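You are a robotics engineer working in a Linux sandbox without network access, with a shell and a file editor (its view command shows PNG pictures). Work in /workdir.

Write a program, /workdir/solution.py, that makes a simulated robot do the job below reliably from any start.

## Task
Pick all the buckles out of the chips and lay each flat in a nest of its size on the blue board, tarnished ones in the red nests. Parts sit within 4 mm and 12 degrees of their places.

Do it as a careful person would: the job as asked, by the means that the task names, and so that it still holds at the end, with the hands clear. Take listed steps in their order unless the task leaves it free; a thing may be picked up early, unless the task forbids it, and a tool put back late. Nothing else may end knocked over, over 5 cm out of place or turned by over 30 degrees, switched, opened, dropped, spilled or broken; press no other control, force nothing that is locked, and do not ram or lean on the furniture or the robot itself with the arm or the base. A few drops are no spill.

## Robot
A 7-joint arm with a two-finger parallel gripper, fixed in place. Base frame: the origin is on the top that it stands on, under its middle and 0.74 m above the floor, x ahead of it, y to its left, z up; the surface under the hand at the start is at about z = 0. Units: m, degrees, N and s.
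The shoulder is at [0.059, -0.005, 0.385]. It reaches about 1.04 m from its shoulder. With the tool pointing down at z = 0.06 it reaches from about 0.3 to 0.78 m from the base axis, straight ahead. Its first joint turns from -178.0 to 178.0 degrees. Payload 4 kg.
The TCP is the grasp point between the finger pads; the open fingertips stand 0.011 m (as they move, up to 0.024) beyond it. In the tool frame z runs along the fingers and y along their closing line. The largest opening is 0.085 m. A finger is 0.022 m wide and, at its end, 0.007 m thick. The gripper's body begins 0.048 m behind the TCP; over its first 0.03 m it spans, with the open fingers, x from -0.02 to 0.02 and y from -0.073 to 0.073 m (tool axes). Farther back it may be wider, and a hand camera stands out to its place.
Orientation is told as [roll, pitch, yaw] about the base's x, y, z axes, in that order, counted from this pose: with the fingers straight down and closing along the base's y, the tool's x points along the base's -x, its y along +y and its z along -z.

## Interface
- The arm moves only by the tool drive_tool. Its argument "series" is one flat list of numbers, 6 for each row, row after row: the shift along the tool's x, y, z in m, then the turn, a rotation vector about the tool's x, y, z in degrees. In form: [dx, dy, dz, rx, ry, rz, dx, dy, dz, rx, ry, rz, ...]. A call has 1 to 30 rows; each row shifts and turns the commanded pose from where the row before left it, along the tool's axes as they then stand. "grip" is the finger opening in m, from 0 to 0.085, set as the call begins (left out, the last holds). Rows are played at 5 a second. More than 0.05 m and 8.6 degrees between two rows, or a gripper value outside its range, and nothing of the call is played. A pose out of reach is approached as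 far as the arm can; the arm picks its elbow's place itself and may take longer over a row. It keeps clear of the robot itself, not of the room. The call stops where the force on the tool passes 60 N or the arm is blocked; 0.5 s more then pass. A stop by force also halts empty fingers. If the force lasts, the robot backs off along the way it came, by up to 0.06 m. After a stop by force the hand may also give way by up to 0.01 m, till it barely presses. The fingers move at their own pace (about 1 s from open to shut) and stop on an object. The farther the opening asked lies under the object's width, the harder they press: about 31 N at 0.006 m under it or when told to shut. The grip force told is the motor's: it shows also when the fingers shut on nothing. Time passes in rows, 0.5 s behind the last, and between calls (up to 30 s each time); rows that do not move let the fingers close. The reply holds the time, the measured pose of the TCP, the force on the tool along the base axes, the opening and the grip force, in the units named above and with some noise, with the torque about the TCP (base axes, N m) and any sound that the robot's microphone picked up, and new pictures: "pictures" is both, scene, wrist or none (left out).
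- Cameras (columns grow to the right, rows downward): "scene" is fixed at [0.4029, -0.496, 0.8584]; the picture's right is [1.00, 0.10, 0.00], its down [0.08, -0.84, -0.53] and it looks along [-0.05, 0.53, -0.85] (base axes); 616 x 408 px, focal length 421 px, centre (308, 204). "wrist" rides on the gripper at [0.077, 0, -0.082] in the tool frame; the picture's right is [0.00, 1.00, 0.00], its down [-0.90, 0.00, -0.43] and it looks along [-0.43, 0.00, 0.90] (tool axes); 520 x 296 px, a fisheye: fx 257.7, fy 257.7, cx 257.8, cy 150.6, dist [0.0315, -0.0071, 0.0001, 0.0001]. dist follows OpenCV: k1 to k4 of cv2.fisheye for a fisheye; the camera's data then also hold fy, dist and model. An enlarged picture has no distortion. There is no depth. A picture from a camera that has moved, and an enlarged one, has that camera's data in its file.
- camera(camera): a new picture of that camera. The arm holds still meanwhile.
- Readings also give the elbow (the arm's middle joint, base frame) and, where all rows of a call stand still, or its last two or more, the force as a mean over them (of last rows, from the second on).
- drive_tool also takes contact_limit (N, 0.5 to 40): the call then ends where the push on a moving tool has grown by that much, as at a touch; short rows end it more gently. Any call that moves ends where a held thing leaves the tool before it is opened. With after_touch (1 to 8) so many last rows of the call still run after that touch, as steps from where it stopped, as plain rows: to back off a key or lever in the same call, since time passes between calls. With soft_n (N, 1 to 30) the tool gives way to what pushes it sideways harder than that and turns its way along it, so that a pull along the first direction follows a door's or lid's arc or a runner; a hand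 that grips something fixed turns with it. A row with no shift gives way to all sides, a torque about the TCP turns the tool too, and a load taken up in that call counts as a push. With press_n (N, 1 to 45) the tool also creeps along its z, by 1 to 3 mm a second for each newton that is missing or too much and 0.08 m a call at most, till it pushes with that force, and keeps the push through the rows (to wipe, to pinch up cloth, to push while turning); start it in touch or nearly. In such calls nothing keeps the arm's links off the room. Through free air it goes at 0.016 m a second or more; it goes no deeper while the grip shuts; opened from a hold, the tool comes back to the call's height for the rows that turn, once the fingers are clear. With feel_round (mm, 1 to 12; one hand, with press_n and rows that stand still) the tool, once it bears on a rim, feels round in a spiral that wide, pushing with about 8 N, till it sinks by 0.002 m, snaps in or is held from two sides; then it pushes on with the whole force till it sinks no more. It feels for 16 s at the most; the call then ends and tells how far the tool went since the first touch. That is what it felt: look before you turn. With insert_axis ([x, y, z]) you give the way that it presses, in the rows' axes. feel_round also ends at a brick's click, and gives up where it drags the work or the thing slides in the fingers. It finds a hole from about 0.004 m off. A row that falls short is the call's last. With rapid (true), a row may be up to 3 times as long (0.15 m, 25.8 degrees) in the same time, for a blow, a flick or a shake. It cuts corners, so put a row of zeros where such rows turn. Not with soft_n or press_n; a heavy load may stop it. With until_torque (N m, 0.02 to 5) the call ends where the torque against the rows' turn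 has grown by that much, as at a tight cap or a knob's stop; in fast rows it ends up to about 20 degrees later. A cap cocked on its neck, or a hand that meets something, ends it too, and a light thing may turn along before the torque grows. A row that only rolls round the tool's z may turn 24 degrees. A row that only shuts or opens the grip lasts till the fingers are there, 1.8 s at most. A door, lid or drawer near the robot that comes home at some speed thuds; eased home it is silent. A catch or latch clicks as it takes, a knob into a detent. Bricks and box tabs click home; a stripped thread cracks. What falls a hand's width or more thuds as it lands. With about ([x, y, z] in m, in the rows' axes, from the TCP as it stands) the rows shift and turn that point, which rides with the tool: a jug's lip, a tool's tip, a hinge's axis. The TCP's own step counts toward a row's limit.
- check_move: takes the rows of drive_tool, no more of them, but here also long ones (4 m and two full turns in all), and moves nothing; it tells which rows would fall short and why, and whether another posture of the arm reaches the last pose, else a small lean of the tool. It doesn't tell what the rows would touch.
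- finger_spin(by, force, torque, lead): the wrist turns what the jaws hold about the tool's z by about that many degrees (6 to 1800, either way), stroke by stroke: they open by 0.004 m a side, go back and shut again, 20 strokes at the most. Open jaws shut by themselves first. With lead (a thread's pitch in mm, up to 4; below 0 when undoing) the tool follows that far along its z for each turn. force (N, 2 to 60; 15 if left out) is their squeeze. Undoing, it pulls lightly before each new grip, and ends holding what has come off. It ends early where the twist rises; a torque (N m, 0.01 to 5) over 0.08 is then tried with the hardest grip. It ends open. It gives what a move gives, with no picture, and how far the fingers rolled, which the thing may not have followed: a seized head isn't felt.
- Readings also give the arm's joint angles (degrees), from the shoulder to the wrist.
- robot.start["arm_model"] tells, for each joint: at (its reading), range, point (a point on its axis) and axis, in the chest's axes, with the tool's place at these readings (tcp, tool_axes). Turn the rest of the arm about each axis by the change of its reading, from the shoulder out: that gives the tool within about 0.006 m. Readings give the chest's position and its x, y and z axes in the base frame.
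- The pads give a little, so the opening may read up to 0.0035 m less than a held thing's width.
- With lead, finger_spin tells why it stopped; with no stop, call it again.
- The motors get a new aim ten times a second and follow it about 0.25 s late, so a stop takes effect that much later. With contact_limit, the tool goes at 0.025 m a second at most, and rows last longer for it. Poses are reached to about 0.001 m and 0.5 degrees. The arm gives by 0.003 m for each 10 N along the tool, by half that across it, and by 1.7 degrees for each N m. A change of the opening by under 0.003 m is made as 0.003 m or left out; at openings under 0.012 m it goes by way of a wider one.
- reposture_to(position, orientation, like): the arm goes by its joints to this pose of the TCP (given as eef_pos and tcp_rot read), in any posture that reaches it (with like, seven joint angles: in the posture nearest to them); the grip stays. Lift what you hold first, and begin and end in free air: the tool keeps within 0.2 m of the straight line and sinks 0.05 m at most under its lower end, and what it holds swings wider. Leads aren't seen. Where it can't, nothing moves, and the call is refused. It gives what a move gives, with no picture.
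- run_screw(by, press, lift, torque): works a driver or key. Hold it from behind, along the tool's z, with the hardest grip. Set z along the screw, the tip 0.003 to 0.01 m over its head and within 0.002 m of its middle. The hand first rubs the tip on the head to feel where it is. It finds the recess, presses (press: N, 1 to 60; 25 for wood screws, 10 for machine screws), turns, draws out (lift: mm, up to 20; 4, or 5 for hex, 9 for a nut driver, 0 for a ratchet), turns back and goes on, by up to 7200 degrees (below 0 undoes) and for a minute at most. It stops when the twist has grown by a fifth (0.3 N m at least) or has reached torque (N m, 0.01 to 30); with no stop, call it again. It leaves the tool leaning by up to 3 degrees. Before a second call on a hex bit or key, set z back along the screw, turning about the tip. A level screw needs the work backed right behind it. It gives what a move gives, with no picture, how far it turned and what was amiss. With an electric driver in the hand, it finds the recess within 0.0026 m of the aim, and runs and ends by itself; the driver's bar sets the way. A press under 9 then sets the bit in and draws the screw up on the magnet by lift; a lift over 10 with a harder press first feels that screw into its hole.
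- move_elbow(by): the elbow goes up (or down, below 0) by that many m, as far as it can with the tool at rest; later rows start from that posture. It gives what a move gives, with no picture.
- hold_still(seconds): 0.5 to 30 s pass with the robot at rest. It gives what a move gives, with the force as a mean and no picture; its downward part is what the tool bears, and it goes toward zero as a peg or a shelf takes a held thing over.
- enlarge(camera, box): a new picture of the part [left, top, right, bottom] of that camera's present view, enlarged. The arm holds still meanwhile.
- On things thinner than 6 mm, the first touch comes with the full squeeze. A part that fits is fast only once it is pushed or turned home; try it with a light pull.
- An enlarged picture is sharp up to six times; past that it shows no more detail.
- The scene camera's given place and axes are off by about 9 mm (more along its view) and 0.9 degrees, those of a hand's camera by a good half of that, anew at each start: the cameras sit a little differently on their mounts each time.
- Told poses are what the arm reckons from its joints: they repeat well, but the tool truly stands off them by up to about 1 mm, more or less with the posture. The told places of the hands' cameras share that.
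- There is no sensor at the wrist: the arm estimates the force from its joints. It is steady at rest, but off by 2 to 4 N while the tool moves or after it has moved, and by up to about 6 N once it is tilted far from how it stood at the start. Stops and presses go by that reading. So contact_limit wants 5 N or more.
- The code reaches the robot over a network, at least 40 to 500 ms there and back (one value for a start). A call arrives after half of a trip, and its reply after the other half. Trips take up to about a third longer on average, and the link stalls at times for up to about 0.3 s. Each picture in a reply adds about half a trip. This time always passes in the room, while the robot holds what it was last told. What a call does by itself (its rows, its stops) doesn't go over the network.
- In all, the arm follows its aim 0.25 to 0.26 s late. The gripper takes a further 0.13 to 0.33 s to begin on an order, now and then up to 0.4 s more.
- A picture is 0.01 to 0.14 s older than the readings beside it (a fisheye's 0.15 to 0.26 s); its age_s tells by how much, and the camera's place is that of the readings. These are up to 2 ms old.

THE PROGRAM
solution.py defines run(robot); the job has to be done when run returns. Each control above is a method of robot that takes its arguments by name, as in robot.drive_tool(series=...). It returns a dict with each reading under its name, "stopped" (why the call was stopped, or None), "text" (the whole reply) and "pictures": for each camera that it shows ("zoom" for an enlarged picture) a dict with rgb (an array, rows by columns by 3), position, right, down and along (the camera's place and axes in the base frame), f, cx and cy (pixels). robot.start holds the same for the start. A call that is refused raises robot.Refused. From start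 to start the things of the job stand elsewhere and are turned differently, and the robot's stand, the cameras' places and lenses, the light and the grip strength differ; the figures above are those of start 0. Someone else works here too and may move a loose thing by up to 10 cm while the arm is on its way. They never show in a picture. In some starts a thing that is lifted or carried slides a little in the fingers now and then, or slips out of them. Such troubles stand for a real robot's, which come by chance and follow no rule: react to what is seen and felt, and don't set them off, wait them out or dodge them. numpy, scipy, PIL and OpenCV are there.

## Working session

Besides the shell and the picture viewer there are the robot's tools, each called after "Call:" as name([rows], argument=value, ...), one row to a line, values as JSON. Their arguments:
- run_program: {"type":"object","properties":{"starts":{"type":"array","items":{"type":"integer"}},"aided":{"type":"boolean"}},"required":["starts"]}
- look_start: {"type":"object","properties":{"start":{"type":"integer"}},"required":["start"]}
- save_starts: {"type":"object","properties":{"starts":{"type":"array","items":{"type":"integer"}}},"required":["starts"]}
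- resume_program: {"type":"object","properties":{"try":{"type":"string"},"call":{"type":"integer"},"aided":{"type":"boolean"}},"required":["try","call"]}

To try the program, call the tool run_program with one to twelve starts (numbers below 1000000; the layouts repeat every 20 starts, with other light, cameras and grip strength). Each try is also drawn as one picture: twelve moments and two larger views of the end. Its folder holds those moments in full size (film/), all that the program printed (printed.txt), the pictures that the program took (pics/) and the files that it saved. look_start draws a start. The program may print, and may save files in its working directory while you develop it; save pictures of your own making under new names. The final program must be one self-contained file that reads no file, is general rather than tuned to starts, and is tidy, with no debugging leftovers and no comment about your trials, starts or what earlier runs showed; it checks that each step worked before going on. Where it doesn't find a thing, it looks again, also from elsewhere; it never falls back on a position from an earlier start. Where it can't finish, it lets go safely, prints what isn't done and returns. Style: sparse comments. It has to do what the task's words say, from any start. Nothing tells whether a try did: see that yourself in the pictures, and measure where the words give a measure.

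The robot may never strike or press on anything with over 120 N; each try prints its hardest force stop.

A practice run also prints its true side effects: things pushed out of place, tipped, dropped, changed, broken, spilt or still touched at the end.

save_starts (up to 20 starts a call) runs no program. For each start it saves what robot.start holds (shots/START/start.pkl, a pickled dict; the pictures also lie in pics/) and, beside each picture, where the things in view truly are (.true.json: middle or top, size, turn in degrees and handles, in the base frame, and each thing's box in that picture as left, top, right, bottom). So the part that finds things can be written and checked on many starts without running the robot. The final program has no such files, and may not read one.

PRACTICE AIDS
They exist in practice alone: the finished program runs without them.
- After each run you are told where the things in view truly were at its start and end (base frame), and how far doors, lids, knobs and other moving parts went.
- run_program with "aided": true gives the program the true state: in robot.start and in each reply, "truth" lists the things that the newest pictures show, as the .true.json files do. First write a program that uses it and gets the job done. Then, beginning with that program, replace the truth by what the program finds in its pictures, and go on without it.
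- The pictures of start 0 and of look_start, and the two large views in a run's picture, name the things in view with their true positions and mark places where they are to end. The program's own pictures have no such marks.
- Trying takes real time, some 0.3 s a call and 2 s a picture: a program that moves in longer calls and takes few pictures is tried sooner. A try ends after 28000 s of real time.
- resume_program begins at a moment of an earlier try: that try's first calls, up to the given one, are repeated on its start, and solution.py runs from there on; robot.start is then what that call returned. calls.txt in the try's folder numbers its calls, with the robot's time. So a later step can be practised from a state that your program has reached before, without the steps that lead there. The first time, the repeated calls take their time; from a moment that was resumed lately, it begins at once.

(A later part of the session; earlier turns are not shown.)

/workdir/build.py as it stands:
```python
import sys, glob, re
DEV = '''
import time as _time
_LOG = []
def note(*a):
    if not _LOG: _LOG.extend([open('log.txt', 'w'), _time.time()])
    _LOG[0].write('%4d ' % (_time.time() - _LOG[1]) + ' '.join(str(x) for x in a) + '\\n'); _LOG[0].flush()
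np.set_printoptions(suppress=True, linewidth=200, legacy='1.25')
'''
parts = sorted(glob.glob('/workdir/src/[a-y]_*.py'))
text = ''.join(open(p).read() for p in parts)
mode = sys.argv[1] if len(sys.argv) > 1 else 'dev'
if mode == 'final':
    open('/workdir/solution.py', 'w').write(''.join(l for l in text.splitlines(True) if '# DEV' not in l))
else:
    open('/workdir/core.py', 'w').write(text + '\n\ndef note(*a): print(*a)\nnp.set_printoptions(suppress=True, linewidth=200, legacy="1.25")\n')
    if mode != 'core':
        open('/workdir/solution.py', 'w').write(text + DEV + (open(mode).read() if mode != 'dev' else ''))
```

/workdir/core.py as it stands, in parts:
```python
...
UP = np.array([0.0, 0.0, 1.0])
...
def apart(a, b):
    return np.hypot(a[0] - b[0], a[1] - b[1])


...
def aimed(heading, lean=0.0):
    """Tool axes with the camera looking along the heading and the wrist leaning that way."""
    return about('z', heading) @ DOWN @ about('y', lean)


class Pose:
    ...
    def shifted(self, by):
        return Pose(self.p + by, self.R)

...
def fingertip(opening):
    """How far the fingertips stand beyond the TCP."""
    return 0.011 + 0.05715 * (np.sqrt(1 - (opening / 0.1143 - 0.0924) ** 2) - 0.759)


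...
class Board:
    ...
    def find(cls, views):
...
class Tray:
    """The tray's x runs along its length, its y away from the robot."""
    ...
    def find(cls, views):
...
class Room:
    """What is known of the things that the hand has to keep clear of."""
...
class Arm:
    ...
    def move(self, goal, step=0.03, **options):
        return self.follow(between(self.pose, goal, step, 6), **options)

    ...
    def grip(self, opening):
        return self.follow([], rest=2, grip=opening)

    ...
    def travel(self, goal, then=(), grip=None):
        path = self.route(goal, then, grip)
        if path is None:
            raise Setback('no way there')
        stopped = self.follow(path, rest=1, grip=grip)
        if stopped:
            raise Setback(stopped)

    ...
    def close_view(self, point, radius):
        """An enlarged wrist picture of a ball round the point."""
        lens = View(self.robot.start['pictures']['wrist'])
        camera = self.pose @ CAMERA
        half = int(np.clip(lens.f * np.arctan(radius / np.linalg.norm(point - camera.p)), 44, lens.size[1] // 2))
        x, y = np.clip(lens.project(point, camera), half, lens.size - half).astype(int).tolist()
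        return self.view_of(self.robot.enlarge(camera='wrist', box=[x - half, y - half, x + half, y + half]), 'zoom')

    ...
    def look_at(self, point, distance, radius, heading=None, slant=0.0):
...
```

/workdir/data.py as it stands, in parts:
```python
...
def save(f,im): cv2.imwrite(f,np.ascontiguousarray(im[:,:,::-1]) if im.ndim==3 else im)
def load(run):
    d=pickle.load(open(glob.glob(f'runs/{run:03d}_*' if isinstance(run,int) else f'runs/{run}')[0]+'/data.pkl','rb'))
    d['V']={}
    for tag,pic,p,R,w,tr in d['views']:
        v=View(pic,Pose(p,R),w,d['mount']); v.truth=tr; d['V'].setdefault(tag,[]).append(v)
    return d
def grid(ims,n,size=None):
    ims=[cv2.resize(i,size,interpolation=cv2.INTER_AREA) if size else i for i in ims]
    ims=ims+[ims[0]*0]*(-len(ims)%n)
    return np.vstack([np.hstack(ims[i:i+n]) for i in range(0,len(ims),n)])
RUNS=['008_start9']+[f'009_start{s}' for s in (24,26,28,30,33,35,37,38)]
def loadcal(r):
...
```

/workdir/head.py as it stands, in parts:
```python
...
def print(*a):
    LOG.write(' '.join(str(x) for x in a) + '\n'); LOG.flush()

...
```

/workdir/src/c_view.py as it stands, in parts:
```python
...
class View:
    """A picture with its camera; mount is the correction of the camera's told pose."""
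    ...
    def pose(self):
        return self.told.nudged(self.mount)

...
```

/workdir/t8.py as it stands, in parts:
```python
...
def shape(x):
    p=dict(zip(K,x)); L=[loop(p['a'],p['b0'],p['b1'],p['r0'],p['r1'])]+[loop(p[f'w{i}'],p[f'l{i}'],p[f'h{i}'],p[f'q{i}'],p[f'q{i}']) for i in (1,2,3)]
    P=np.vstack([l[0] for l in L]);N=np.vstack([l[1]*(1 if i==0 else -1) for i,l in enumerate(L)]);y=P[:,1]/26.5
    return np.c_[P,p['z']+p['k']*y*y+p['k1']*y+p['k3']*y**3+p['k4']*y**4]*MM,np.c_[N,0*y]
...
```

```bash
cd /workdir && cat src/e_buckle.py src/f_arm.py x_collect.py data.py
```

```text
# ---------------------------------------------------------------- buckles

# Outline and slots of the large buckle in mm: half width, ends along y, corner radii. The tab is at +y.
CONTOURS = [(22.3, -26.5, 26.5, 8.1, 13.7), (15.2, 6.1, 11.15, 2.2, 2.2),
            (16.3, -4.3, 1.1, 2.2, 2.2), (16.2, -21.3, -9.3, 3.2, 3.2)]
METAL_CONTRAST = 0.035
MAP_STEP = 0.7 * MM
FLIPPED = Pose(R=about('y', 180))


class Shape:
    """The edges of a buckle, which is a slightly arched plate."""

    def __init__(self, size):
        loops = [rounded(*contour, 1.8) for contour in CONTOURS]
        flat = np.vstack([points for points, _ in loops])
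        normals = np.vstack([n * (1 if i == 0 else -1) for i, (_, n) in enumerate(loops)])
        along = flat[:, 1] / 26.5
        self.scale = SIZES[size][0] / 45
        self.upper = np.c_[flat, 2.4 - 2.0 * along ** 2 - 0.63 * along ** 4] * self.scale
        self.lower = self.upper - 2.7 * self.scale * UP
        self.normals = np.c_[normals, np.zeros(len(flat))]
        self.tangents = np.cross(UP, self.normals)
        self.outer = np.arange(len(flat)) < len(loops[0][0])
        self.metal = self.upper - 1.6 * self.scale * self.normals
        self.rim = np.vstack([self.upper[self.outer], self.lower[self.outer]])


SHAPES = {size: Shape(size) for size in SIZES}


class Buckle:
    def __init__(self, size, pose):
        self.size, self.pose, self.shape = size, pose, SHAPES[size]
        self.score, self.covered, self.brown = 0.0, 0.0, 0.0

    def exposed(self, view):
        """Which edge points the picture could show, and which of them are not under a chip."""
        metal = self.pose(self.shape.metal)
        shown = view.shows(metal) & view.shows(self.pose(self.shape.upper))
        return shown, shown & (view.sample(view.colour('chip'), view.project(metal)) < 0.5)

    def faces(self, view):
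        shape = self.shape
        return (shape.upper, shape.lower) if self.pose.local(view.pose.p)[2] > 0 else (shape.lower, shape.upper)

    def edges(self, view):
        near, far = self.faces(view)
        free = self.exposed(view)[1]
        wall = free & ((unit(self.pose.local(view.pose.p) - far) * self.shape.normals).sum(1) > 0.25)
        return np.vstack([near[free], far[wall]]), np.vstack([self.shape.tangents[free], self.shape.tangents[wall]])

    def fit(self, views, reaches, shift=0.003, depth=0.003, tilt=0.2):
        edges = [(view, view.pose, *self.edges(view)) for view in views]

        def moved(x):
            return Pose(self.pose.p + x[:3], turn(x[3:]) @ self.pose.R)

        def model(x):
            pose = moved(x)
            return [(view, camera, pose(points), tangents @ pose.R.T) for view, camera, points, tangents in edges]

        self.pose = moved(fit_edges(model, np.zeros(6), [shift, shift, depth, tilt, tilt, 0.15],
                                    np.array(reaches) * MM, METAL_CONTRAST))
        return self.judge(views)

    def judge(self, views):
        """Scores the pose from below 0 to about 1 by the edges that the pictures show at it."""
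        scores, covered, brown = [], [], []
        for view in views:
            shown, free = self.exposed(view)
            tangents = self.shape.tangents[free] @ self.pose.R.T
            near, far = (edge_support(view, self.pose(face[free]), tangents, METAL_CONTRAST) for face in self.faces(view))
            wall = (unit(self.pose.local(view.pose.p)) * self.shape.normals[free]).sum(1) > 0
            support = np.where(wall, np.maximum(near, (near + 2 * far) / 3), near)
            scores.append((1.4 * (support - 0.3).sum() - 0.08 * (shown & ~free).sum()) / max(shown.sum(), 0.7 * len(shown)))
            covered.append(1 - free.sum() / max(shown.sum(), 1))
            brown.append(view.sample(view.colour('brown'), view.project(self.pose(self.shape.metal[free]))).mean()
                         if free.any() else 0)
        self.score, self.covered, self.brown = np.mean(scores), np.mean(covered), np.mean(brown)
        return self

    @property
    def kind(self):
        return 'tarnished' if self.size == 'small' and self.brown > 0.2 else self.size

    def __repr__(self):  # DEV
        return f'<{self.kind} {(self.pose.p / MM).round(1)} yaw {self.pose.yaw:.1f} tilt {self.pose.tilt:.1f} s {self.score:.2f} c {self.covered:.2f} b {self.brown:.2f}>'  # DEV


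def direction_field(view, grid):
    """The picture's edges on the grid, as strength times the cosine and sine of twice their direction."""
    pixels = view.project(grid)
    blur = max(0.5, 0.35 * np.linalg.norm(pixels[1, 0] - pixels[0, 0]))
    image = view.sample(cv2.GaussianBlur(np.log(view.rgb.astype(np.float32) + 20), (0, 0), blur), pixels)
    gy, gx = np.gradient(image, axis=(0, 1))
    field = np.dstack([(gx * gx - gy * gy).mean(2), 2 * (gx * gy).mean(2)])
    energy = (gx * gx + gy * gy).mean(2)
    field /= (energy + 0.15 * cv2.GaussianBlur(energy, (0, 0), 2) + 0.05 ** 2)[..., None]
    coloured = np.maximum(view.colour('chip'), view.colour('board'))
    open_to_view = view.shows(grid.reshape(-1, 3)).reshape(grid.shape[:2])
    return field * (open_to_view * (1 - cv2.erode(view.sample(coloured, pixels), np.ones((3, 3)))))[..., None]


def templates(size, slanted):
    """Maps from a buckle's plane to the grid, for all turns and, if slanted, foreshortenings."""
    squeezes = [(1, 0)] + [(0.87, a) for a in range(0, 180, 45)] * slanted + [(0.74, a) for a in range(0, 180, 30)] * slanted
    for (factor, direction), yaw in itertools.product(squeezes, range(0, 360, 6 if size == 'small' else 5)):
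        along = about('z', direction)[:2, 0]
        yield (np.eye(2) - (1 - factor) * np.outer(along, along)) @ about('z', yaw)[:2, :2]


def poses_for(shape, mapping, centre, eye):
    """The level pose for a plain turn, else the two tilted ones that look like the mapping from the eye."""
    u, factors, vt = np.linalg.svd(mapping)
    level = np.eye(3)
    level[:2, :2] = u @ vt
    if factors[1] > 0.99:
        return [Pose(centre - shape.scale * UP, level)]
    sight, axis = unit(eye - centre), np.r_[u[:, 0], 0]
    facing = turn(swing(UP, sight))
    slant = np.arccos(np.clip(factors[1] * np.sqrt(1 - (sight[:2] @ u[:, 1]) ** 2), 0, 1))
    return [Pose(centre - shape.scale * UP, facing @ turn(axis * s * slant) @ level) for s in (-1, 1)]


def search(view, centre, half, sizes, slanted=('small',), places=12, choices=2):
    """The buckles that the picture shows round the centre, the clearest first."""
    grid = floor_grid(centre, half + 0.036, MAP_STEP, centre[2])
    count, side = len(grid), fft.next_fast_len(len(grid), True)
    spectrum = fft.rfft2(cv2.GaussianBlur(direction_field(view, grid), (0, 0), 0.7).astype(np.float32).transpose(2, 0, 1), (side, side))
    margin = int(0.036 / MAP_STEP)
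    inner = (slice(margin, count - margin),) * 2
    proposals = []
    for size in sizes:
        shape, mappings = SHAPES[size], list(templates(size, size in slanted))
        best, which = np.full((2, count - 2 * margin, count - 2 * margin), -1.0), np.zeros((2, *grid[inner].shape[:2]), int)
        for index, mapping in enumerate(mappings):
            tangents = unit(shape.tangents[:, :2] @ mapping.T)
            column, row = np.round(-shape.upper[:, :2] @ mapping.T / MAP_STEP).astype(int).T
            stamp = np.zeros((2, side, side), np.float32)
            stamp[:, row, column] = tangents[:, 1] ** 2 - tangents[:, 0] ** 2, -2 * tangents[:, 0] * tangents[:, 1]
            score = fft.irfft2((spectrum * fft.rfft2(stamp)).sum(0), (side, side))[inner] / len(tangents)
            layer = int(np.linalg.det(mapping) < 0.99)
            which[layer][score > best[layer]] = index
            np.maximum(best[layer], score, out=best[layer])
        for scores, indices in zip(best, which):
            for row, column in zip(*np.nonzero((scores == cv2.dilate(scores, np.ones((5, 5)))) & (scores > 0.09))):
                proposals.append((scores[row, column] * (shape.scale / MM) ** 0.5, size,
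                                  mappings[indices[row, column]], grid[inner][row, column]))
    proposals.sort(key=lambda proposal: -proposal[0])
    found, tried = [], []
    for _, size, mapping, place in proposals:
        if len(tried) >= places * choices:
            break
        if (sum(apart(place, other) < 0.012 for other in tried) >= choices
                or any(b.score > 0.55 and apart(place, b.pose.p) < 0.6 * SIZES[b.size][1] for b in found)):
            continue
        tried.append(place)
        for pose in poses_for(SHAPES[size], mapping, place, view.pose.p):
            found.append(Buckle(size, pose).fit([view], (1.3, 1.0, 0.8), depth=0.002))
            found[-1].fit([view], (0.7, 0.5), depth=0.002)
    return distinct(found)


def distinct(buckles):
    kept = []
    for buckle in sorted(buckles, key=lambda b: -b.score):
        if all(apart(buckle.pose.p, k.pose.p) > 0.35 * (SIZES[k.size][0] + SIZES[buckle.size][0]) for k in kept):
            kept.append(buckle)
    return kept


# ---------------------------------------------------------------- moving and looking

class Setback(Exception):
    """A step did not work; the job can go on from a new look."""


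class Arm:
    def __init__(self, robot, room):
        self.robot, self.room = robot, room
        self.reply = robot.start
        self.mount = np.zeros(6)
        self.wound = 180 + self.reply['joint angles'][6]
        self.track_winding()

    @property
    def pose(self):
        R = Rotation.from_euler('xyz', self.reply['tcp_rot'], degrees=True).as_matrix()
        return Pose(self.reply['eef_pos'], R @ DOWN)

    @property
    def opening(self):
        return float(np.clip(self.reply['width'], 0, WIDE_OPEN))

    def track_winding(self, path=()):
        for pose in [*path, self.pose]:
            self.wound += wrap(winding(pose) - self.wound)

    def follow(self, path, rest=0, grip=None, **options):
        """Drives through the poses; returns why it stopped short, if it did."""
        if grip is not None:
            options['grip'] = float(np.clip(grip, 0, WIDE_OPEN))
        rows = rows_along(self.pose, path) + [[0.0] * 6] * rest
        for i in range(0, len(rows), 30):
            self.reply = self.robot.drive_tool(series=sum(rows[i:i + 30], []), **options)
            options.pop('grip', None)
            done = path[i:i + 30]
            stopped = self.reply['stopped']
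            if stopped and done:
                misses = [np.linalg.norm(p.p - self.pose.p) + 0.1 * np.linalg.norm(p.R - self.pose.R) for p in done]
                done = done[:int(np.argmin(misses))]
            self.track_winding(done)
            note('    at', self.pose.p.round(4), self.reply['tcp_rot'], 'h', round(self.wound), 'q', np.round(self.reply['joint angles']).astype(int), 'F', self.reply['force'], 'w', self.reply['width'], self.reply['grip_force'], stopped or '')  # DEV
            if stopped:
                return stopped
        return None

    def move(self, goal, step=0.03, **options):
        return self.follow(between(self.pose, goal, step, 6), **options)

    def settle(self, goal, step=0.01, tolerance=0.4 * MM, **options):
        for _ in range(3):
            miss = self.pose.inverse() @ goal
            if np.linalg.norm(miss.p) < tolerance and np.linalg.norm(turn_vector(miss.R)) < 0.006:
                break
            stopped = self.move(goal, step, rest=1, **options)
            if stopped:
                return stopped
        return None

    def grip(self, opening):
        return self.follow([], rest=2, grip=opening)

    def can_follow(self, path):
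        """Asks the controller; long paths are thinned to the rows that it takes."""
        keep = np.unique(np.linspace(0, len(path) - 1, min(len(path), 30)).round().astype(int))
        try:
            reply = self.robot.check_move(series=sum(rows_along(self.pose, [path[i] for i in keep]), []))
        except self.robot.Refused:
            return False
        if not hasattr(self, 'told'): self.told = note({k: str(v)[:300] for k, v in reply.items()})  # DEV
        if reply.get('would fall short'): note('    check:', str(reply['would fall short'])[:160])  # DEV
        return not reply.get('would fall short')

    def routes(self, goal, opening):
        """Free ways to the goal, the short and unwound ones first."""
        start = self.pose
        hubs = []
        if self.room.tray:
            low = max(min(start.p[2], goal.p[2]), 0.06)
            for x, y in ((-0.05, -0.02), (-0.17, 0.02), (-0.03, -0.17)):
                hubs += [self.room.tray.pose((x, y, z)) for z in (low, max(start.p[2], goal.p[2], 0.13))]
        hubs += [(start.p + goal.p) / 2 + 0.08 * UP, (0.45, 0, 0.33)]
        upright = [aimed(lean_and_heading(pose.R)[1]) for pose in (start, goal)]
        vias = [[]] + [[Pose(hub, R) for R in turns] for hub in hubs
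                       for turns in ([start.R], [goal.R], [start.R, goal.R], upright, [start.R, *upright, goal.R])]
        floor = min(0.012, self.room.clearance(start, opening), self.room.clearance(goal, opening)) - MM

        def unwound(pose, near):
            return near + wrap(winding(pose) - near)

        options = []
        for via in vias:
            stops = [start, *via, goal]
            length = sum(np.linalg.norm(a.p - b.p) for a, b in zip(stops, stops[1:])) + 0.03 * len(via)
            for end in winding(goal) + np.array([-360, 0, 360]):
                if -25 < end < 400:
                    strain = max(0, 25 - end) * 8 + max(0, end - 365) * 5
                    options.append((length + (abs(end - self.wound) + strain) / 400, len(options), stops, end))
        for _, _, stops, end in sorted(options):
            twists = [wrap(lean_and_heading(b.R)[1] - lean_and_heading(a.R)[1]) for a, b in zip(stops, stops[1:])]
            swept = sum(wrap(azimuth(b) - azimuth(a)) for a, b in zip(stops, stops[1:]))
            twists[int(np.argmax(np.abs(twists)))] += 360 * round((end - self.wound - sum(twists) + swept) / 360)
            path = [p for a, b, t in zip(stops, stops[1:], twists) for p in between(a, b, 0.035, 8, t)]
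            if all(map(within_reach, path[1:-1])) and all(self.room.clearance(p, opening) > floor for p in path):
                yield path

    def route(self, goal, then=(), opening=None):
        """A way to the goal from which the arm can go on through the further poses, or None."""
        for path in itertools.islice(self.routes(goal, self.opening if opening is None else opening), 4):
            onward = [p for a, b in zip([goal, *then], then) for p in between(a, b, 0.03, 8)]
            if self.can_follow(path + onward):
                return path
        return None

    def travel(self, goal, then=(), grip=None):
        path = self.route(goal, then, grip)
        if path is None:
            raise Setback('no way there')
        stopped = self.follow(path, rest=1, grip=grip)
        if stopped:
            raise Setback(stopped)

    def view_of(self, reply, name):
        self.shot = reply  # DEV
        return View(reply['pictures'][name], self.pose, self.opening, self.mount)

    def wide_view(self):
        return self.view_of(self.robot.camera(camera='wrist'), 'wrist')

    def close_view(self, point, radius):
        """An enlarged wrist picture of a ball round the point."""
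        lens = View(self.robot.start['pictures']['wrist'])
        camera = self.pose @ CAMERA
        half = int(np.clip(lens.f * np.arctan(radius / np.linalg.norm(point - camera.p)), 44, lens.size[1] // 2))
        x, y = np.clip(lens.project(point, camera), half, lens.size - half).astype(int).tolist()
        return self.view_of(self.robot.enlarge(camera='wrist', box=[x - half, y - half, x + half, y + half]), 'zoom')

    def viewpoints(self, point, distance, heading=None, slant=0.0):
        """Tool poses that show the point above the fingers; slant is the wished angle from straight down."""
        heading = lean_and_heading(self.pose.R)[1] if heading is None else heading
        sight = CAMERA.R @ about('x', 10)[:, 2]
        options = sorted((abs(change) + 3 * abs(extra) + 200 * (scale - 1), change, extra, scale)
                         for change in range(-180, 180, 15) for extra in (0, -10, 10, 20, 30, 45, 60, -20, -30)
                         for scale in (1, 1.25, 1.6))
        for _, change, extra, scale in options:
            R = aimed(heading + change, 15.5 - slant - extra)
            tool = Pose(point - R @ (CAMERA.p + sight * distance * scale), R)
            if (within_reach(tool) and 10 < winding(tool) and self.room.clearance(tool, WIDE_OPEN) > 0.015
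                    and not hidden(tool(CAMERA.p), point + 0.02 * np.r_[np.eye(3)[:2], -np.eye(3)[:2]], [BASE_PLATE]).any()):
                yield tool

    def look_at(self, point, distance, radius, heading=None, slant=0.0):
        for tool in itertools.islice(self.viewpoints(point, distance, heading, slant), 0, 40, 4):
            path = self.route(tool, opening=WIDE_OPEN)
            if path and not self.follow(path, rest=2, grip=WIDE_OPEN):
                return self.close_view(point, radius)
        raise Setback('no place to look from')



import pickle
def run(robot):
    room = Room(); arm = Arm(robot, room)
    data = {'views': [], 'truth': []}
    def keep(tag, v):
        data['views'].append((tag, dict(arm.shot['pictures'].get('zoom') or arm.shot['pictures']['wrist']), v.tool.p, v.tool.R, v.opening, arm.shot.get('truth')))
        return v
    scene = View(robot.start['pictures']['scene'])
    truth = robot.start['truth']; data['truth'] = truth
    room.tray = Tray.find([scene])
    arm.move(arm.pose.at_height(0.34))
    wide = []
    centre = room.tray.pose((0, -0.02, 0.32))
    for dh in (240, 180, 130):
        arm.travel(Pose(centre, aimed(bearing(centre - SHOULDER) + dh)))
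        wide.append(keep('wide', arm.wide_view()))
    room.tray = Tray.find(wide)
    room.board = Board.find(wide + [scene])
    b = room.board
    views = []
    for dh, place, slant in ((180, (0.03, 0.03), 15), (270, (0.0, 0.04), 0), (90, (0.04, 0.04), 0), (0, (0.05, 0.05), 15)):
        views.append(keep('board', arm.look_at(b.pose((*place, SEAT)), 0.24, 0.105, b.pose.yaw + dh, slant)))
    ok = b.calibrate(views, arm.mount)
    note('calibration', ok)
    room.tray.align(wide, (0.005, 0.002))
    data['mount'] = arm.mount.copy(); data['board'] = (b.pose.p, b.pose.R); data['tray'] = (room.tray.pose.p, room.tray.pose.R)
    t = room.tray.pose; tiles = []
    for x, y in ((-1, 1), (0, 1), (1, 1), (1, -1), (0, -1), (-1, -1)):
        tiles.append(keep('tile', arm.look_at(t((0.112 * x, 0.064 * y, 0.015)), 0.26, 0.095, t.yaw - 90)))
    room.tray.align(tiles, (0.0015, 0.0007))
    seen = {}
    for v in data['views']:
        for k in v[5] or []: seen[tuple(np.round(k['centre'][:2], 2))] = k
    odd = [k for k in seen.values() if k['tilt'] > 8 or 'tarn' in k['name']]
    rest = [k for k in seen.values() if k not in odd]
    odd = odd[:5] + [[k for k in rest if n in k['name']][0] for n in ('large', 'medium', 'small')]
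    for k in odd:
        keep('close', arm.look_at(np.array(k['centre']), 0.15, 0.75 * k['size'][1] + 0.008))
        keep('close2', arm.look_at(np.array(k['centre']), 0.15, 0.75 * k['size'][1] + 0.008, lean_and_heading(arm.pose.R)[1] + 60, 22))
    pickle.dump(data, open('data.pkl', 'wb'))
from core import *
import pickle,glob
def save(f,im): cv2.imwrite(f,np.ascontiguousarray(im[:,:,::-1]) if im.ndim==3 else im)
def load(run):
    d=pickle.load(open(glob.glob(f'runs/{run:03d}_*' if isinstance(run,int) else f'runs/{run}')[0]+'/data.pkl','rb'))
    d['V']={}
    for tag,pic,p,R,w,tr in d['views']:
        v=View(pic,Pose(p,R),w,d['mount']); v.truth=tr; d['V'].setdefault(tag,[]).append(v)
    return d
def grid(ims,n,size=None):
    ims=[cv2.resize(i,size,interpolation=cv2.INTER_AREA) if size else i for i in ims]
    ims=ims+[ims[0]*0]*(-len(ims)%n)
    return np.vstack([np.hstack(ims[i:i+n]) for i in range(0,len(ims),n)])
RUNS=['008_start9']+[f'009_start{s}' for s in (24,26,28,30,33,35,37,38)]
def loadcal(r):
    d=load(r); c=pickle.load(open('cal.pkl','rb'))[r]; d['mount'][:]=c[0]; d['board']=c[1:]
    seen={}
    for v in d['views']:
        for k in v[5] or []: seen[tuple(np.round(k['centre'][:2], 2))] = k
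    d['T']=[]
    for k in seen.values():
        if all(apart(k['centre'],j['centre'])>0.005 for j in d['T']): d['T'].append(k)
    return d
def size_of(k): return 'small' if k['name'][0] in 'st' else k['name'].split()[0]
def dots(v,P,z=1,col=(255,255,0),im=None):
    if im is None: im=cv2.resize(v.rgb,None,fx=z,fy=z,interpolation=cv2.INTER_CUBIC)
    for a,c in (v.project(P)+.5)*z-.5: cv2.circle(im,(int(a*16),int(c*16)),16,col,-1,cv2.LINE_AA,4)
    return im
def centre_truth(d,v):
    return min(d['T'],key=lambda k:np.linalg.norm(v.project(np.array(k['centre']))-260))
```

View /workdir/start0/pics/000_scene.png

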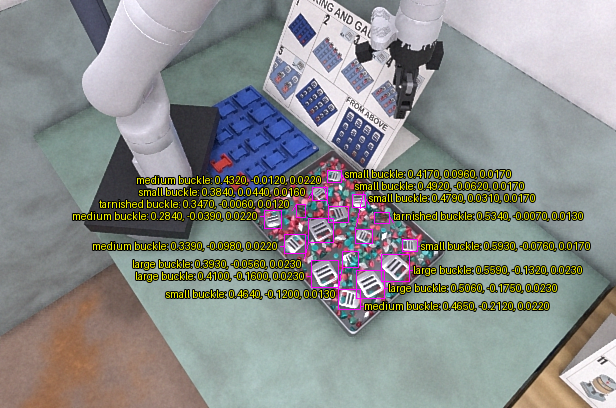

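```bash
cd /workdir && ls runs runs/009_start24 runs/009_start24/pics | head -80; ls v | head -50; cat start0/pics/000_scene.true.json 2>/dev/null | head -c 1500; ls shots/0 shots/0/pics
```

```text
runs:
002_start0
003_start8
004_start9
005_start8
006_start9
007_start9
008_start9
009_start24
009_start26
009_start28
009_start30
009_start33
009_start35
009_start37
009_start38

runs/009_start24:
calls.txt
data.pkl
film
film.png
log.txt
pics
printed.txt
solution.py

runs/009_start24/pics:
000_scene.json
000_scene.png
000_wrist.json
000_wrist.png
006_wrist.json
006_wrist.png
009_wrist.json
009_wrist.png
013_wrist.json
013_wrist.png
016_zoom.json
016_zoom.png
020_zoom.json
020_zoom.png
024_zoom.json
024_zoom.png
027_zoom.json
027_zoom.png
031_zoom.json
031_zoom.png
035_zoom.json
035_zoom.png
038_zoom.json
038_zoom.png
041_zoom.json
041_zoom.png
045_zoom.json
045_zoom.png
048_zoom.json
048_zoom.png
051_zoom.json
051_zoom.png
055_zoom.json
055_zoom.png
058_zoom.json
058_zoom.png
061_zoom.json
061_zoom.png
065_zoom.json
065_zoom.png
070_zoom.json
070_zoom.png
073_zoom.json
073_zoom.png
077_zoom.json
077_zoom.png
080_zoom.json
080_zoom.png
084_zoom.json
084_zoom.png
087_zoom.json
087_zoom.png
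a.png
b.png
g10.png
g13.png
g17.png
g7.png
o.png
ov0.png
ov1.png
ov2.png
ov3.png
ov4.png
shots/0:
pics
start.pkl

shots/0/pics:
000_scene.json
000_scene.png
000_scene.true.json
000_wrist.json
000_wrist.png
000_wrist.true.json
```

```bash
cd /workdir && python3 build.py core && cat > t12.py <<'E'
from data import *
d=loadcal('009_start24')
ims=[v.rgb for v in d['V']['tile'][:2]]+[v.rgb for v in d['V']['close2'][:4]]
print([i.shape for i in ims])
save('v/a.png',grid(ims,3,(520,520)))
print([(k['name'],np.round(k['centre'],4),k['yaw'],k['tilt']) for k in d['T'] if k['name'][0] in 'st'])
print(d['T'][0])
E
python3 t12.py; for r in 002_start0 003_start8 004_start9 005_start8 006_start9 007_start9; do echo == $r; wc -l runs/$r/solution.py; head -c 300 runs/$r/printed.txt; done
```

```text
[(520, 520, 3), (520, 520, 3), (520, 520, 3), (520, 520, 3), (520, 520, 3), (520, 520, 3)]
[('small buckle', array([0.476, 0.111, 0.017]), -168.0, 1), ('small buckle', array([0.414, 0.164, 0.017]), -101.0, 1), ('tarnished buckle', array([0.526, 0.057, 0.013]), -48.0, 29), ('tarnished buckle', array([0.332, 0.071, 0.017]), -161.0, 0), ('small buckle', array([ 0.593, -0.005,  0.017]), -91.0, 0), ('small buckle', array([ 0.466, -0.052,  0.012]), 109.0, 28), ('small buckle', array([ 0.498, -0.011,  0.013]), 62.0, 34), ('small buckle', array([0.363, 0.113, 0.012]), 31.0, 22)]
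{'name': 'small buckle', 'centre': [0.476, 0.111, 0.017], 'size': [0.028, 0.033, 0.004], 'yaw': -168.0, 'tilt': 1, 'foot_top_z': [0.015, 0.02]}
== 002_start0
51 runs/002_start0/solution.py
[{'name': 'small buckle', 'centre': [0.479, 0.031, 0.017], 'size': [0.028, 0.033, 0.004], 'yaw': -170.0, 'tilt': 2, 'foot_top_z': [0.014, 0.019]}, {'name': 'small buckle', 'centre': [0.417, 0.096, 0.017], 'size': [0.028, 0.033, 0.004], 'yaw': -101.0, 'tilt': 0, 'foot_top_z': [0.015, 0.019]}, {'name'== 003_start8
63 runs/003_start8/solution.py
go [ 0.4957 -0.2245  0.33  ] -> [0.496, -0.2242, 0.3302] [0.0, -0.1, 0.1] F [-0.3, 0.9, -0.4] w 0.0851 0.0 q [-7.2, 30.0, 32.3, 84.5, -16.6, 70.2, -138.2] None
go [0.42 0.1  0.3 ] -> [0.4191, 0.1, 0.3001] [0.0, 15.0, 45.0] F [-0.9, -0.2, -1.4] w 0.0851 0.1 q [34.2, 25.5, 19.7, 97.6, -1.1, 71.3, -149== 004_start9
75 runs/004_start9/solution.py
go [ 0.42 -0.25  0.2 ] -> [0.4193, -0.2504, 0.2001] [0.1, 0.2, 0.1] F [1.9, 0.4, 0.6] w 0.0286 0.2 q [-20.1, 33.3, 21.7, 105.4, -16.8, 44.7, -129.3] None
go [ 0.42 -0.25  0.2 ] -> [0.4194, -0.2504, 0.2001] [0.0, 0.1, 90.0] F [1.8, 0.1, 0.1] w 0.0286 0.1 q [-36.9, 32.3, -2.8, 105.0, 2.2, 42.6, -57.0]== 005_start8
85 runs/005_start8/solution.py
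== 006_start9
72 runs/006_start9/solution.py
== 007_start9
793 runs/007_start9/solution.py
Traceback (most recent call last):
  File "solution.py", line 773, in run
    wide.
```

View /workdir/v/a.png

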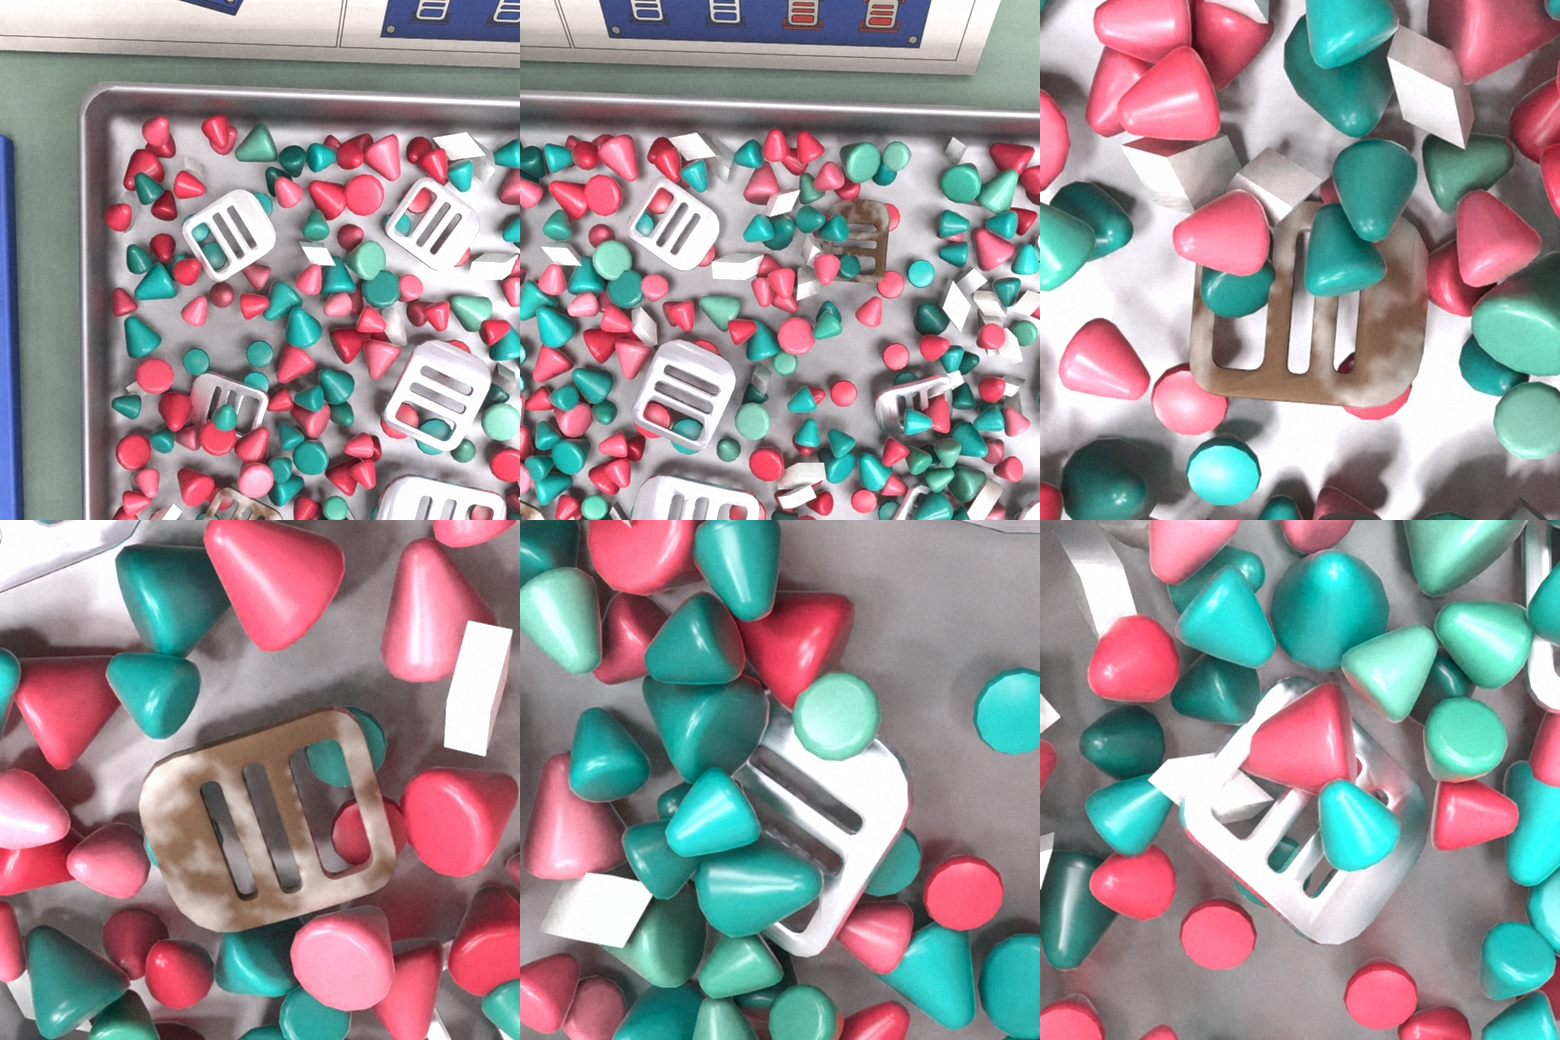

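```bash
cd /workdir && python3 - <<'E'
import pickle,numpy as np
c=pickle.load(open('cal.pkl','rb'))
from data import *
for r in RUNS:
    d=load(r); print(r, np.round(c[r][0],5).tolist(), np.round(c[r][1],4).tolist(), round(Pose(*c[r][1:]).yaw,2), np.round(d['tray'][0],4).tolist(), round(Pose(*d['tray']).yaw,1))
E
cat > x_chips.py <<'E'


def run(robot):
    room = Room(); arm = Arm(robot, room)
    scene = View(robot.start['pictures']['scene'])
    room.tray = Tray.find([scene])
    truth = robot.start['truth']
    def snap(name, v): cv2.imwrite(name + '.png', v.rgb[:, :, ::-1].copy())
    spots = [np.array([0.466, -0.052, 0.012]), np.array([0.498, -0.011, 0.013]), np.array([0.363, 0.113, 0.012])]
    yaws = [109, 62, 31]
    for i, (p, yaw) in enumerate(zip(spots, yaws)):
        v = arm.look_at(p, 0.2, 0.06, 180); snap(f'before{i}', v)
        here = arm.pose
        note('truth', [k for k in arm.shot['truth'] if apart(k['centre'], p) < 0.02])
        R = aimed(yaw + 90)
        arm.travel(Pose(p * (1, 1, 0) + (0.06) * UP, R), grip=0.04)
        for z in (0.02, 0.015, 0.010, 0.006, 0.004):
            s = arm.move(Pose(p * (1, 1, 0) + (z + fingertip(0.04)) * UP, R), 0.005, rest=2, contact_limit=15)
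            if s: break
        arm.grip(0.02); arm.grip(0.02)
        arm.move(arm.pose.shifted(0.04 * UP), 0.01, rest=2)
        snap(f'held{i}', arm.close_view(arm.pose((0, 0, 0.02)), 0.04))
        note('truth', [k for k in arm.shot['truth'] if apart(k['centre'], p) < 0.02])
        arm.move(arm.pose.shifted(0.04 * UP), rest=2)
        arm.move(here, rest=2)
        snap(f'after{i}', arm.close_view(p, 0.06))
        st = room.tray.pose((0.05 * i, -0.24, 0.026))
        arm.travel(Pose(st + 0.05 * UP, aimed(180)))
        arm.move(Pose(st + 0.012 * UP, aimed(180)), 0.01)
        arm.grip(0.05)
        arm.move(arm.pose.shifted(0.06 * UP), rest=2)
        snap(f'table{i}', arm.close_view(st * (1, 1, 0), 0.04))
        note('truth', [k for k in arm.shot['truth'] if apart(k['centre'], st) < 0.03])
    p = np.array([0.53, 0.0, 0.01])
    v = arm.look_at(p, 0.22, 0.08, 180); snap('before3', v); here = arm.pose
    arm.travel(Pose((0.53, 0.03, 0.07), aimed(180)), grip=0)
    arm.move(Pose((0.53, 0.03, 0.03), aimed(180)), 0.005, rest=2, contact_limit=15)
    arm.move(arm.pose.shifted((0, -0.06, 0)), 0.005, rest=2, contact_limit=15)
    arm.move(arm.pose.shifted(0.05 * UP))
    arm.move(here, rest=2, grip=0.085)
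    snap('after3', arm.close_view(p, 0.08))
E
python3 build.py x_chips.py
```

```text
008_start9 [-0.00055, -0.00446, -0.0041, -0.00207, -0.00156, 0.00281] [0.1776, 0.1987, 0.0] -44.66 [0.438, -0.07, 0.0] -45.0
009_start24 [-0.00097, -0.00135, -0.01317, 0.00128, -0.00179, 0.00097] [0.1778, 0.2692, 0.0] -44.93 [0.4469, 0.0141, 0.0] -42.7
009_start26 [0.00344, 0.0017, -0.00715, 0.0071, 0.00328, 0.00201] [0.0859, 0.266, 0.0] 0.16 [0.4542, 0.271, 0.0] 0.7
009_start28 [-0.0028, -0.00268, -0.00618, -0.00392, -0.00032, 0.00246] [0.248, 0.198, 0.0] -45.05 [0.5154, -0.0612, 0.0] -44.3
009_start30 [-3e-05, 0.00699, -0.00733, 0.0062, -0.00771, -0.00288] [0.2479, 0.1987, 0.0] -45.27 [0.5154, -0.0644, 0.0] -47.3
009_start33 [0.004, 0.00772, -0.00158, -0.0059, 0.00109, -0.00149] [0.141, 0.3038, 0.0] -44.69 [0.4104, 0.0427, 0.0] -47.1
009_start35 [0.00633, -0.00202, 0.00293, -0.005, 0.002, 0.00202] [0.3153, 0.1152, 0.0] -89.8 [0.3237, -0.2525, 0.0] -90.2
009_start37 [-0.00253, -0.00228, -0.00545, 0.01121, -0.0035, 0.00148] [0.1773, 0.1987, 0.0] -45.11 [0.4444, -0.0594, 0.0] -45.9
009_start38 [0.00774, 0.00285, 0.00018, -0.00319, 0.00713, 0.00056] [0.248, 0.1987, 0.0] -45.34 [0.5144, -0.0587, 0.0] -44.3
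```

Call:
run_program(starts=[24], aided=true)

```text
start 24: the program crashed; ended at 21 s after 16 calls; force stops 0; side effects: none; picture: runs/010_start24/film.png
truly, at the start (base frame, m): small buckle middle [0.476, 0.111, 0.017], turned -168.0 degrees; small buckle middle [0.414, 0.164, 0.017], turned -101.0 degrees; tarnished buckle middle [0.526, 0.057, 0.013], turned -48.0 degrees; tarnished buckle middle [0.332, 0.071, 0.017], turned -161.0 degrees; small buckle middle [0.593, -0.005, 0.017], turned -91.0 degrees; small buckle middle [0.466, -0.052, 0.012], turned 109.0 degrees; small buckle middle [0.498, -0.011, 0.013], turned 62.0 degrees; small buckle middle [0.363, 0.113, 0.012], turned 31.0 degrees; medium buckle middle [0.339, -0.027, 0.022], turned 137.0 degrees; medium buckle middle [0.468, -0.143, 0.022], turned -96.0 degrees; medium buckle middle [0.432, 0.059, 0.022], turned -68.0 degrees; medium buckle middle [0.284, 0.032, 0.022], turned -159.0 degrees; large buckle middle [0.507, -0.103, 0.023], turned 36.0 degrees; large buckle middle [0.393, 0.015, 0.023], turned 34.0 degrees; large buckle middle [0.559, -0.061, 0.023], turned 49.0 degrees; large buckle middle [0.41, -0.089, 0.023], turned 33.0 degrees
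truly, at the end (base frame, m): small buckle middle [0.476, 0.111, 0.017], turned -168.0 degrees; small buckle middle [0.414, 0.164, 0.017], turned -101.0 degrees; tarnished buckle middle [0.526, 0.058, 0.013], turned -49.0 degrees; tarnished buckle middle [0.331, 0.07, 0.017], turned -161.0 degrees; small buckle middle [0.593, -0.005, 0.017], turned -91.0 degrees; small buckle middle [0.462, -0.045, 0.018], turned 109.0 degrees; small buckle middle [0.498, -0.013, 0.012], turned 57.0 degrees; small buckle middle [0.363, 0.113, 0.012], turned 30.0 degrees; medium buckle middle [0.339, -0.027, 0.022], turned 137.0 degrees; medium buckle middle [0.468, -0.143, 0.022], turned -96.0 degrees; medium buckle middle [0.432, 0.059, 0.022], turned -68.0 degrees; medium buckle middle [0.284, 0.032, 0.022], turned -159.0 degrees; large buckle middle [0.507, -0.103, 0.023], turned 36.0 degrees; large buckle middle [0.393, 0.015, 0.023], turned 34.0 degrees; large buckle middle [0.559, -0.061, 0.023], turned 49.0 degrees; large buckle middle [0.41, -0.089, 0.023], turned 33.0 degrees
Traceback (most recent call last):
  File "solution.py", line 983, in run
    arm.travel(Pose(st + 0.05 * UP, aimed(180)))
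    ~~~~~~~~~~^^^^^^^^^^^^^^^^^^^^^^^^^^^^^^^^^^
  File "solution.py", line 907, in travel
    raise Setback('no way there')
<run_path>.Setback: no way there
```

```bash
cd /workdir && cat runs/010_start24/log.txt | cut -c1-230; cat > m.py <<'E'
import sys,cv2,numpy as np,glob
n=int(sys.argv[1]); s=int(sys.argv[2]); fs=[f for a in sys.argv[3:] for f in sorted(glob.glob(a))]
ims=[]
for f in fs:
    i=cv2.imread(f); h,w=i.shape[:2]; k=s/max(h,w); i=cv2.resize(i,None,fx=k,fy=k,interpolation=cv2.INTER_AREA)
    o=np.zeros((s,s,3),np.uint8); o[:i.shape[0],:i.shape[1]]=i[:s,:s]; cv2.putText(o,f.split('/')[-1][:-4],(3,14),0,0.5,(0,255,255),1); ims.append(o)
ims+=[ims[0]*0]*(-len(ims)%n)
cv2.imwrite('/workdir/v/a.png',np.vstack([np.hstack(ims[i:i+n]) for i in range(0,len(ims),n)]))
E
python3 m.py 3 520 runs/010_start24/before0.png runs/010_start24/held0.png runs/010_start24/after0.png
```

```text
   0 tray 0.86 [0.414 0.018 0.   ] 135
   0 {'stopped': 'None', 'text': 'every row is in reach', 'every row is in reach': '', 'truth': "[{'name': 'small buckle', 'centre': [0.476, 0.111, 0.017], 'size': [0.028, 0.033, 0.004], 'yaw': -168.0, 'tilt': 1, 'foot_top_z': [0.
   2     at [ 0.4141 -0.0526  0.1127] [-0.2, 15.5, 180.0] h 191 q [-24  38 -16 138 -34 -12  46] F [1.3, 0.5, -0.6] w 0.0852 0.0 
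   4 truth [{'name': 'small buckle', 'centre': [0.466, -0.052, 0.012], 'size': [0.028, 0.033, 0.004], 'yaw': 109.0, 'tilt': 28, 'foot_top_z': [0.003, 0.02]}]
   4     at [ 0.4658 -0.0515  0.0599] [0.1, 0.0, -161.1] h 206 q [  2  48  14 115 -30  21  55] F [-0.9, -0.4, 0.9] w 0.0401 0.0 
   5     at [ 0.4658 -0.0519  0.0429] [0.1, 0.1, -161.1] h 206 q [  1  50  12 114 -31  18  56] F [0.2, -0.2, 0.1] w 0.0403 0.2 
   7     at [ 0.4664 -0.052   0.039 ] [0.1, 0.1, -161.1] h 206 q [  1  51  12 114 -31  18  56] F [0.0, 0.1, 1.1] w 0.0403 0.3 
   8     at [ 0.4663 -0.0513  0.0375] [-0.6, -0.1, -161.0] h 207 q [  0  51  12 114 -31  18  56] F [-2.1, -0.1, 13.0] w 0.0408 2.4 
  10     at [ 0.4662 -0.0508  0.0377] [-0.9, 0.0, -160.8] h 207 q [  0  51  11 114 -31  18  56] F [-0.5, -1.8, 3.6] w 0.0403 0.4 stopped in row 3: the force on the tool changed by as much as was asked; the commanded pose now lies 
  12     at [ 0.4662 -0.0489  0.0393] [-1.2, 0.1, -160.7] h 207 q [  0  51  11 114 -31  19  56] F [-1.4, 2.3, 7.1] w 0.0209 2.1 
  13     at [ 0.4662 -0.0489  0.0394] [-1.2, 0.1, -160.7] h 207 q [  0  51  11 114 -31  19  56] F [-1.5, 2.4, 7.2] w 0.0209 2.4 
  15     at [ 0.4659 -0.05    0.0769] [-0.9, 0.1, -160.8] h 207 q [  2  46  14 114 -28  24  54] F [-1.0, -0.6, -0.7] w 0.0204 0.1 
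  16 truth [{'name': 'small buckle', 'centre': [0.462, -0.045, 0.018], 'size': [0.028, 0.033, 0.004], 'yaw': 109.0, 'tilt': 73, 'foot_top_z': [0.004, 0.032]}]
  18     at [ 0.4652 -0.0503  0.1167] [-0.9, 0.0, -160.8] h 207 q [  5  41  18 114 -26  30  51] F [-0.5, -0.1, -0.1] w 0.0204 0.0 
  20     at [ 0.4141 -0.0525  0.1129] [-0.2, 15.7, 179.8] h 191 q [-26  38 -19 138 -38 -14  51] F [1.1, -0.4, -1.0] w 0.0204 0.0 
```

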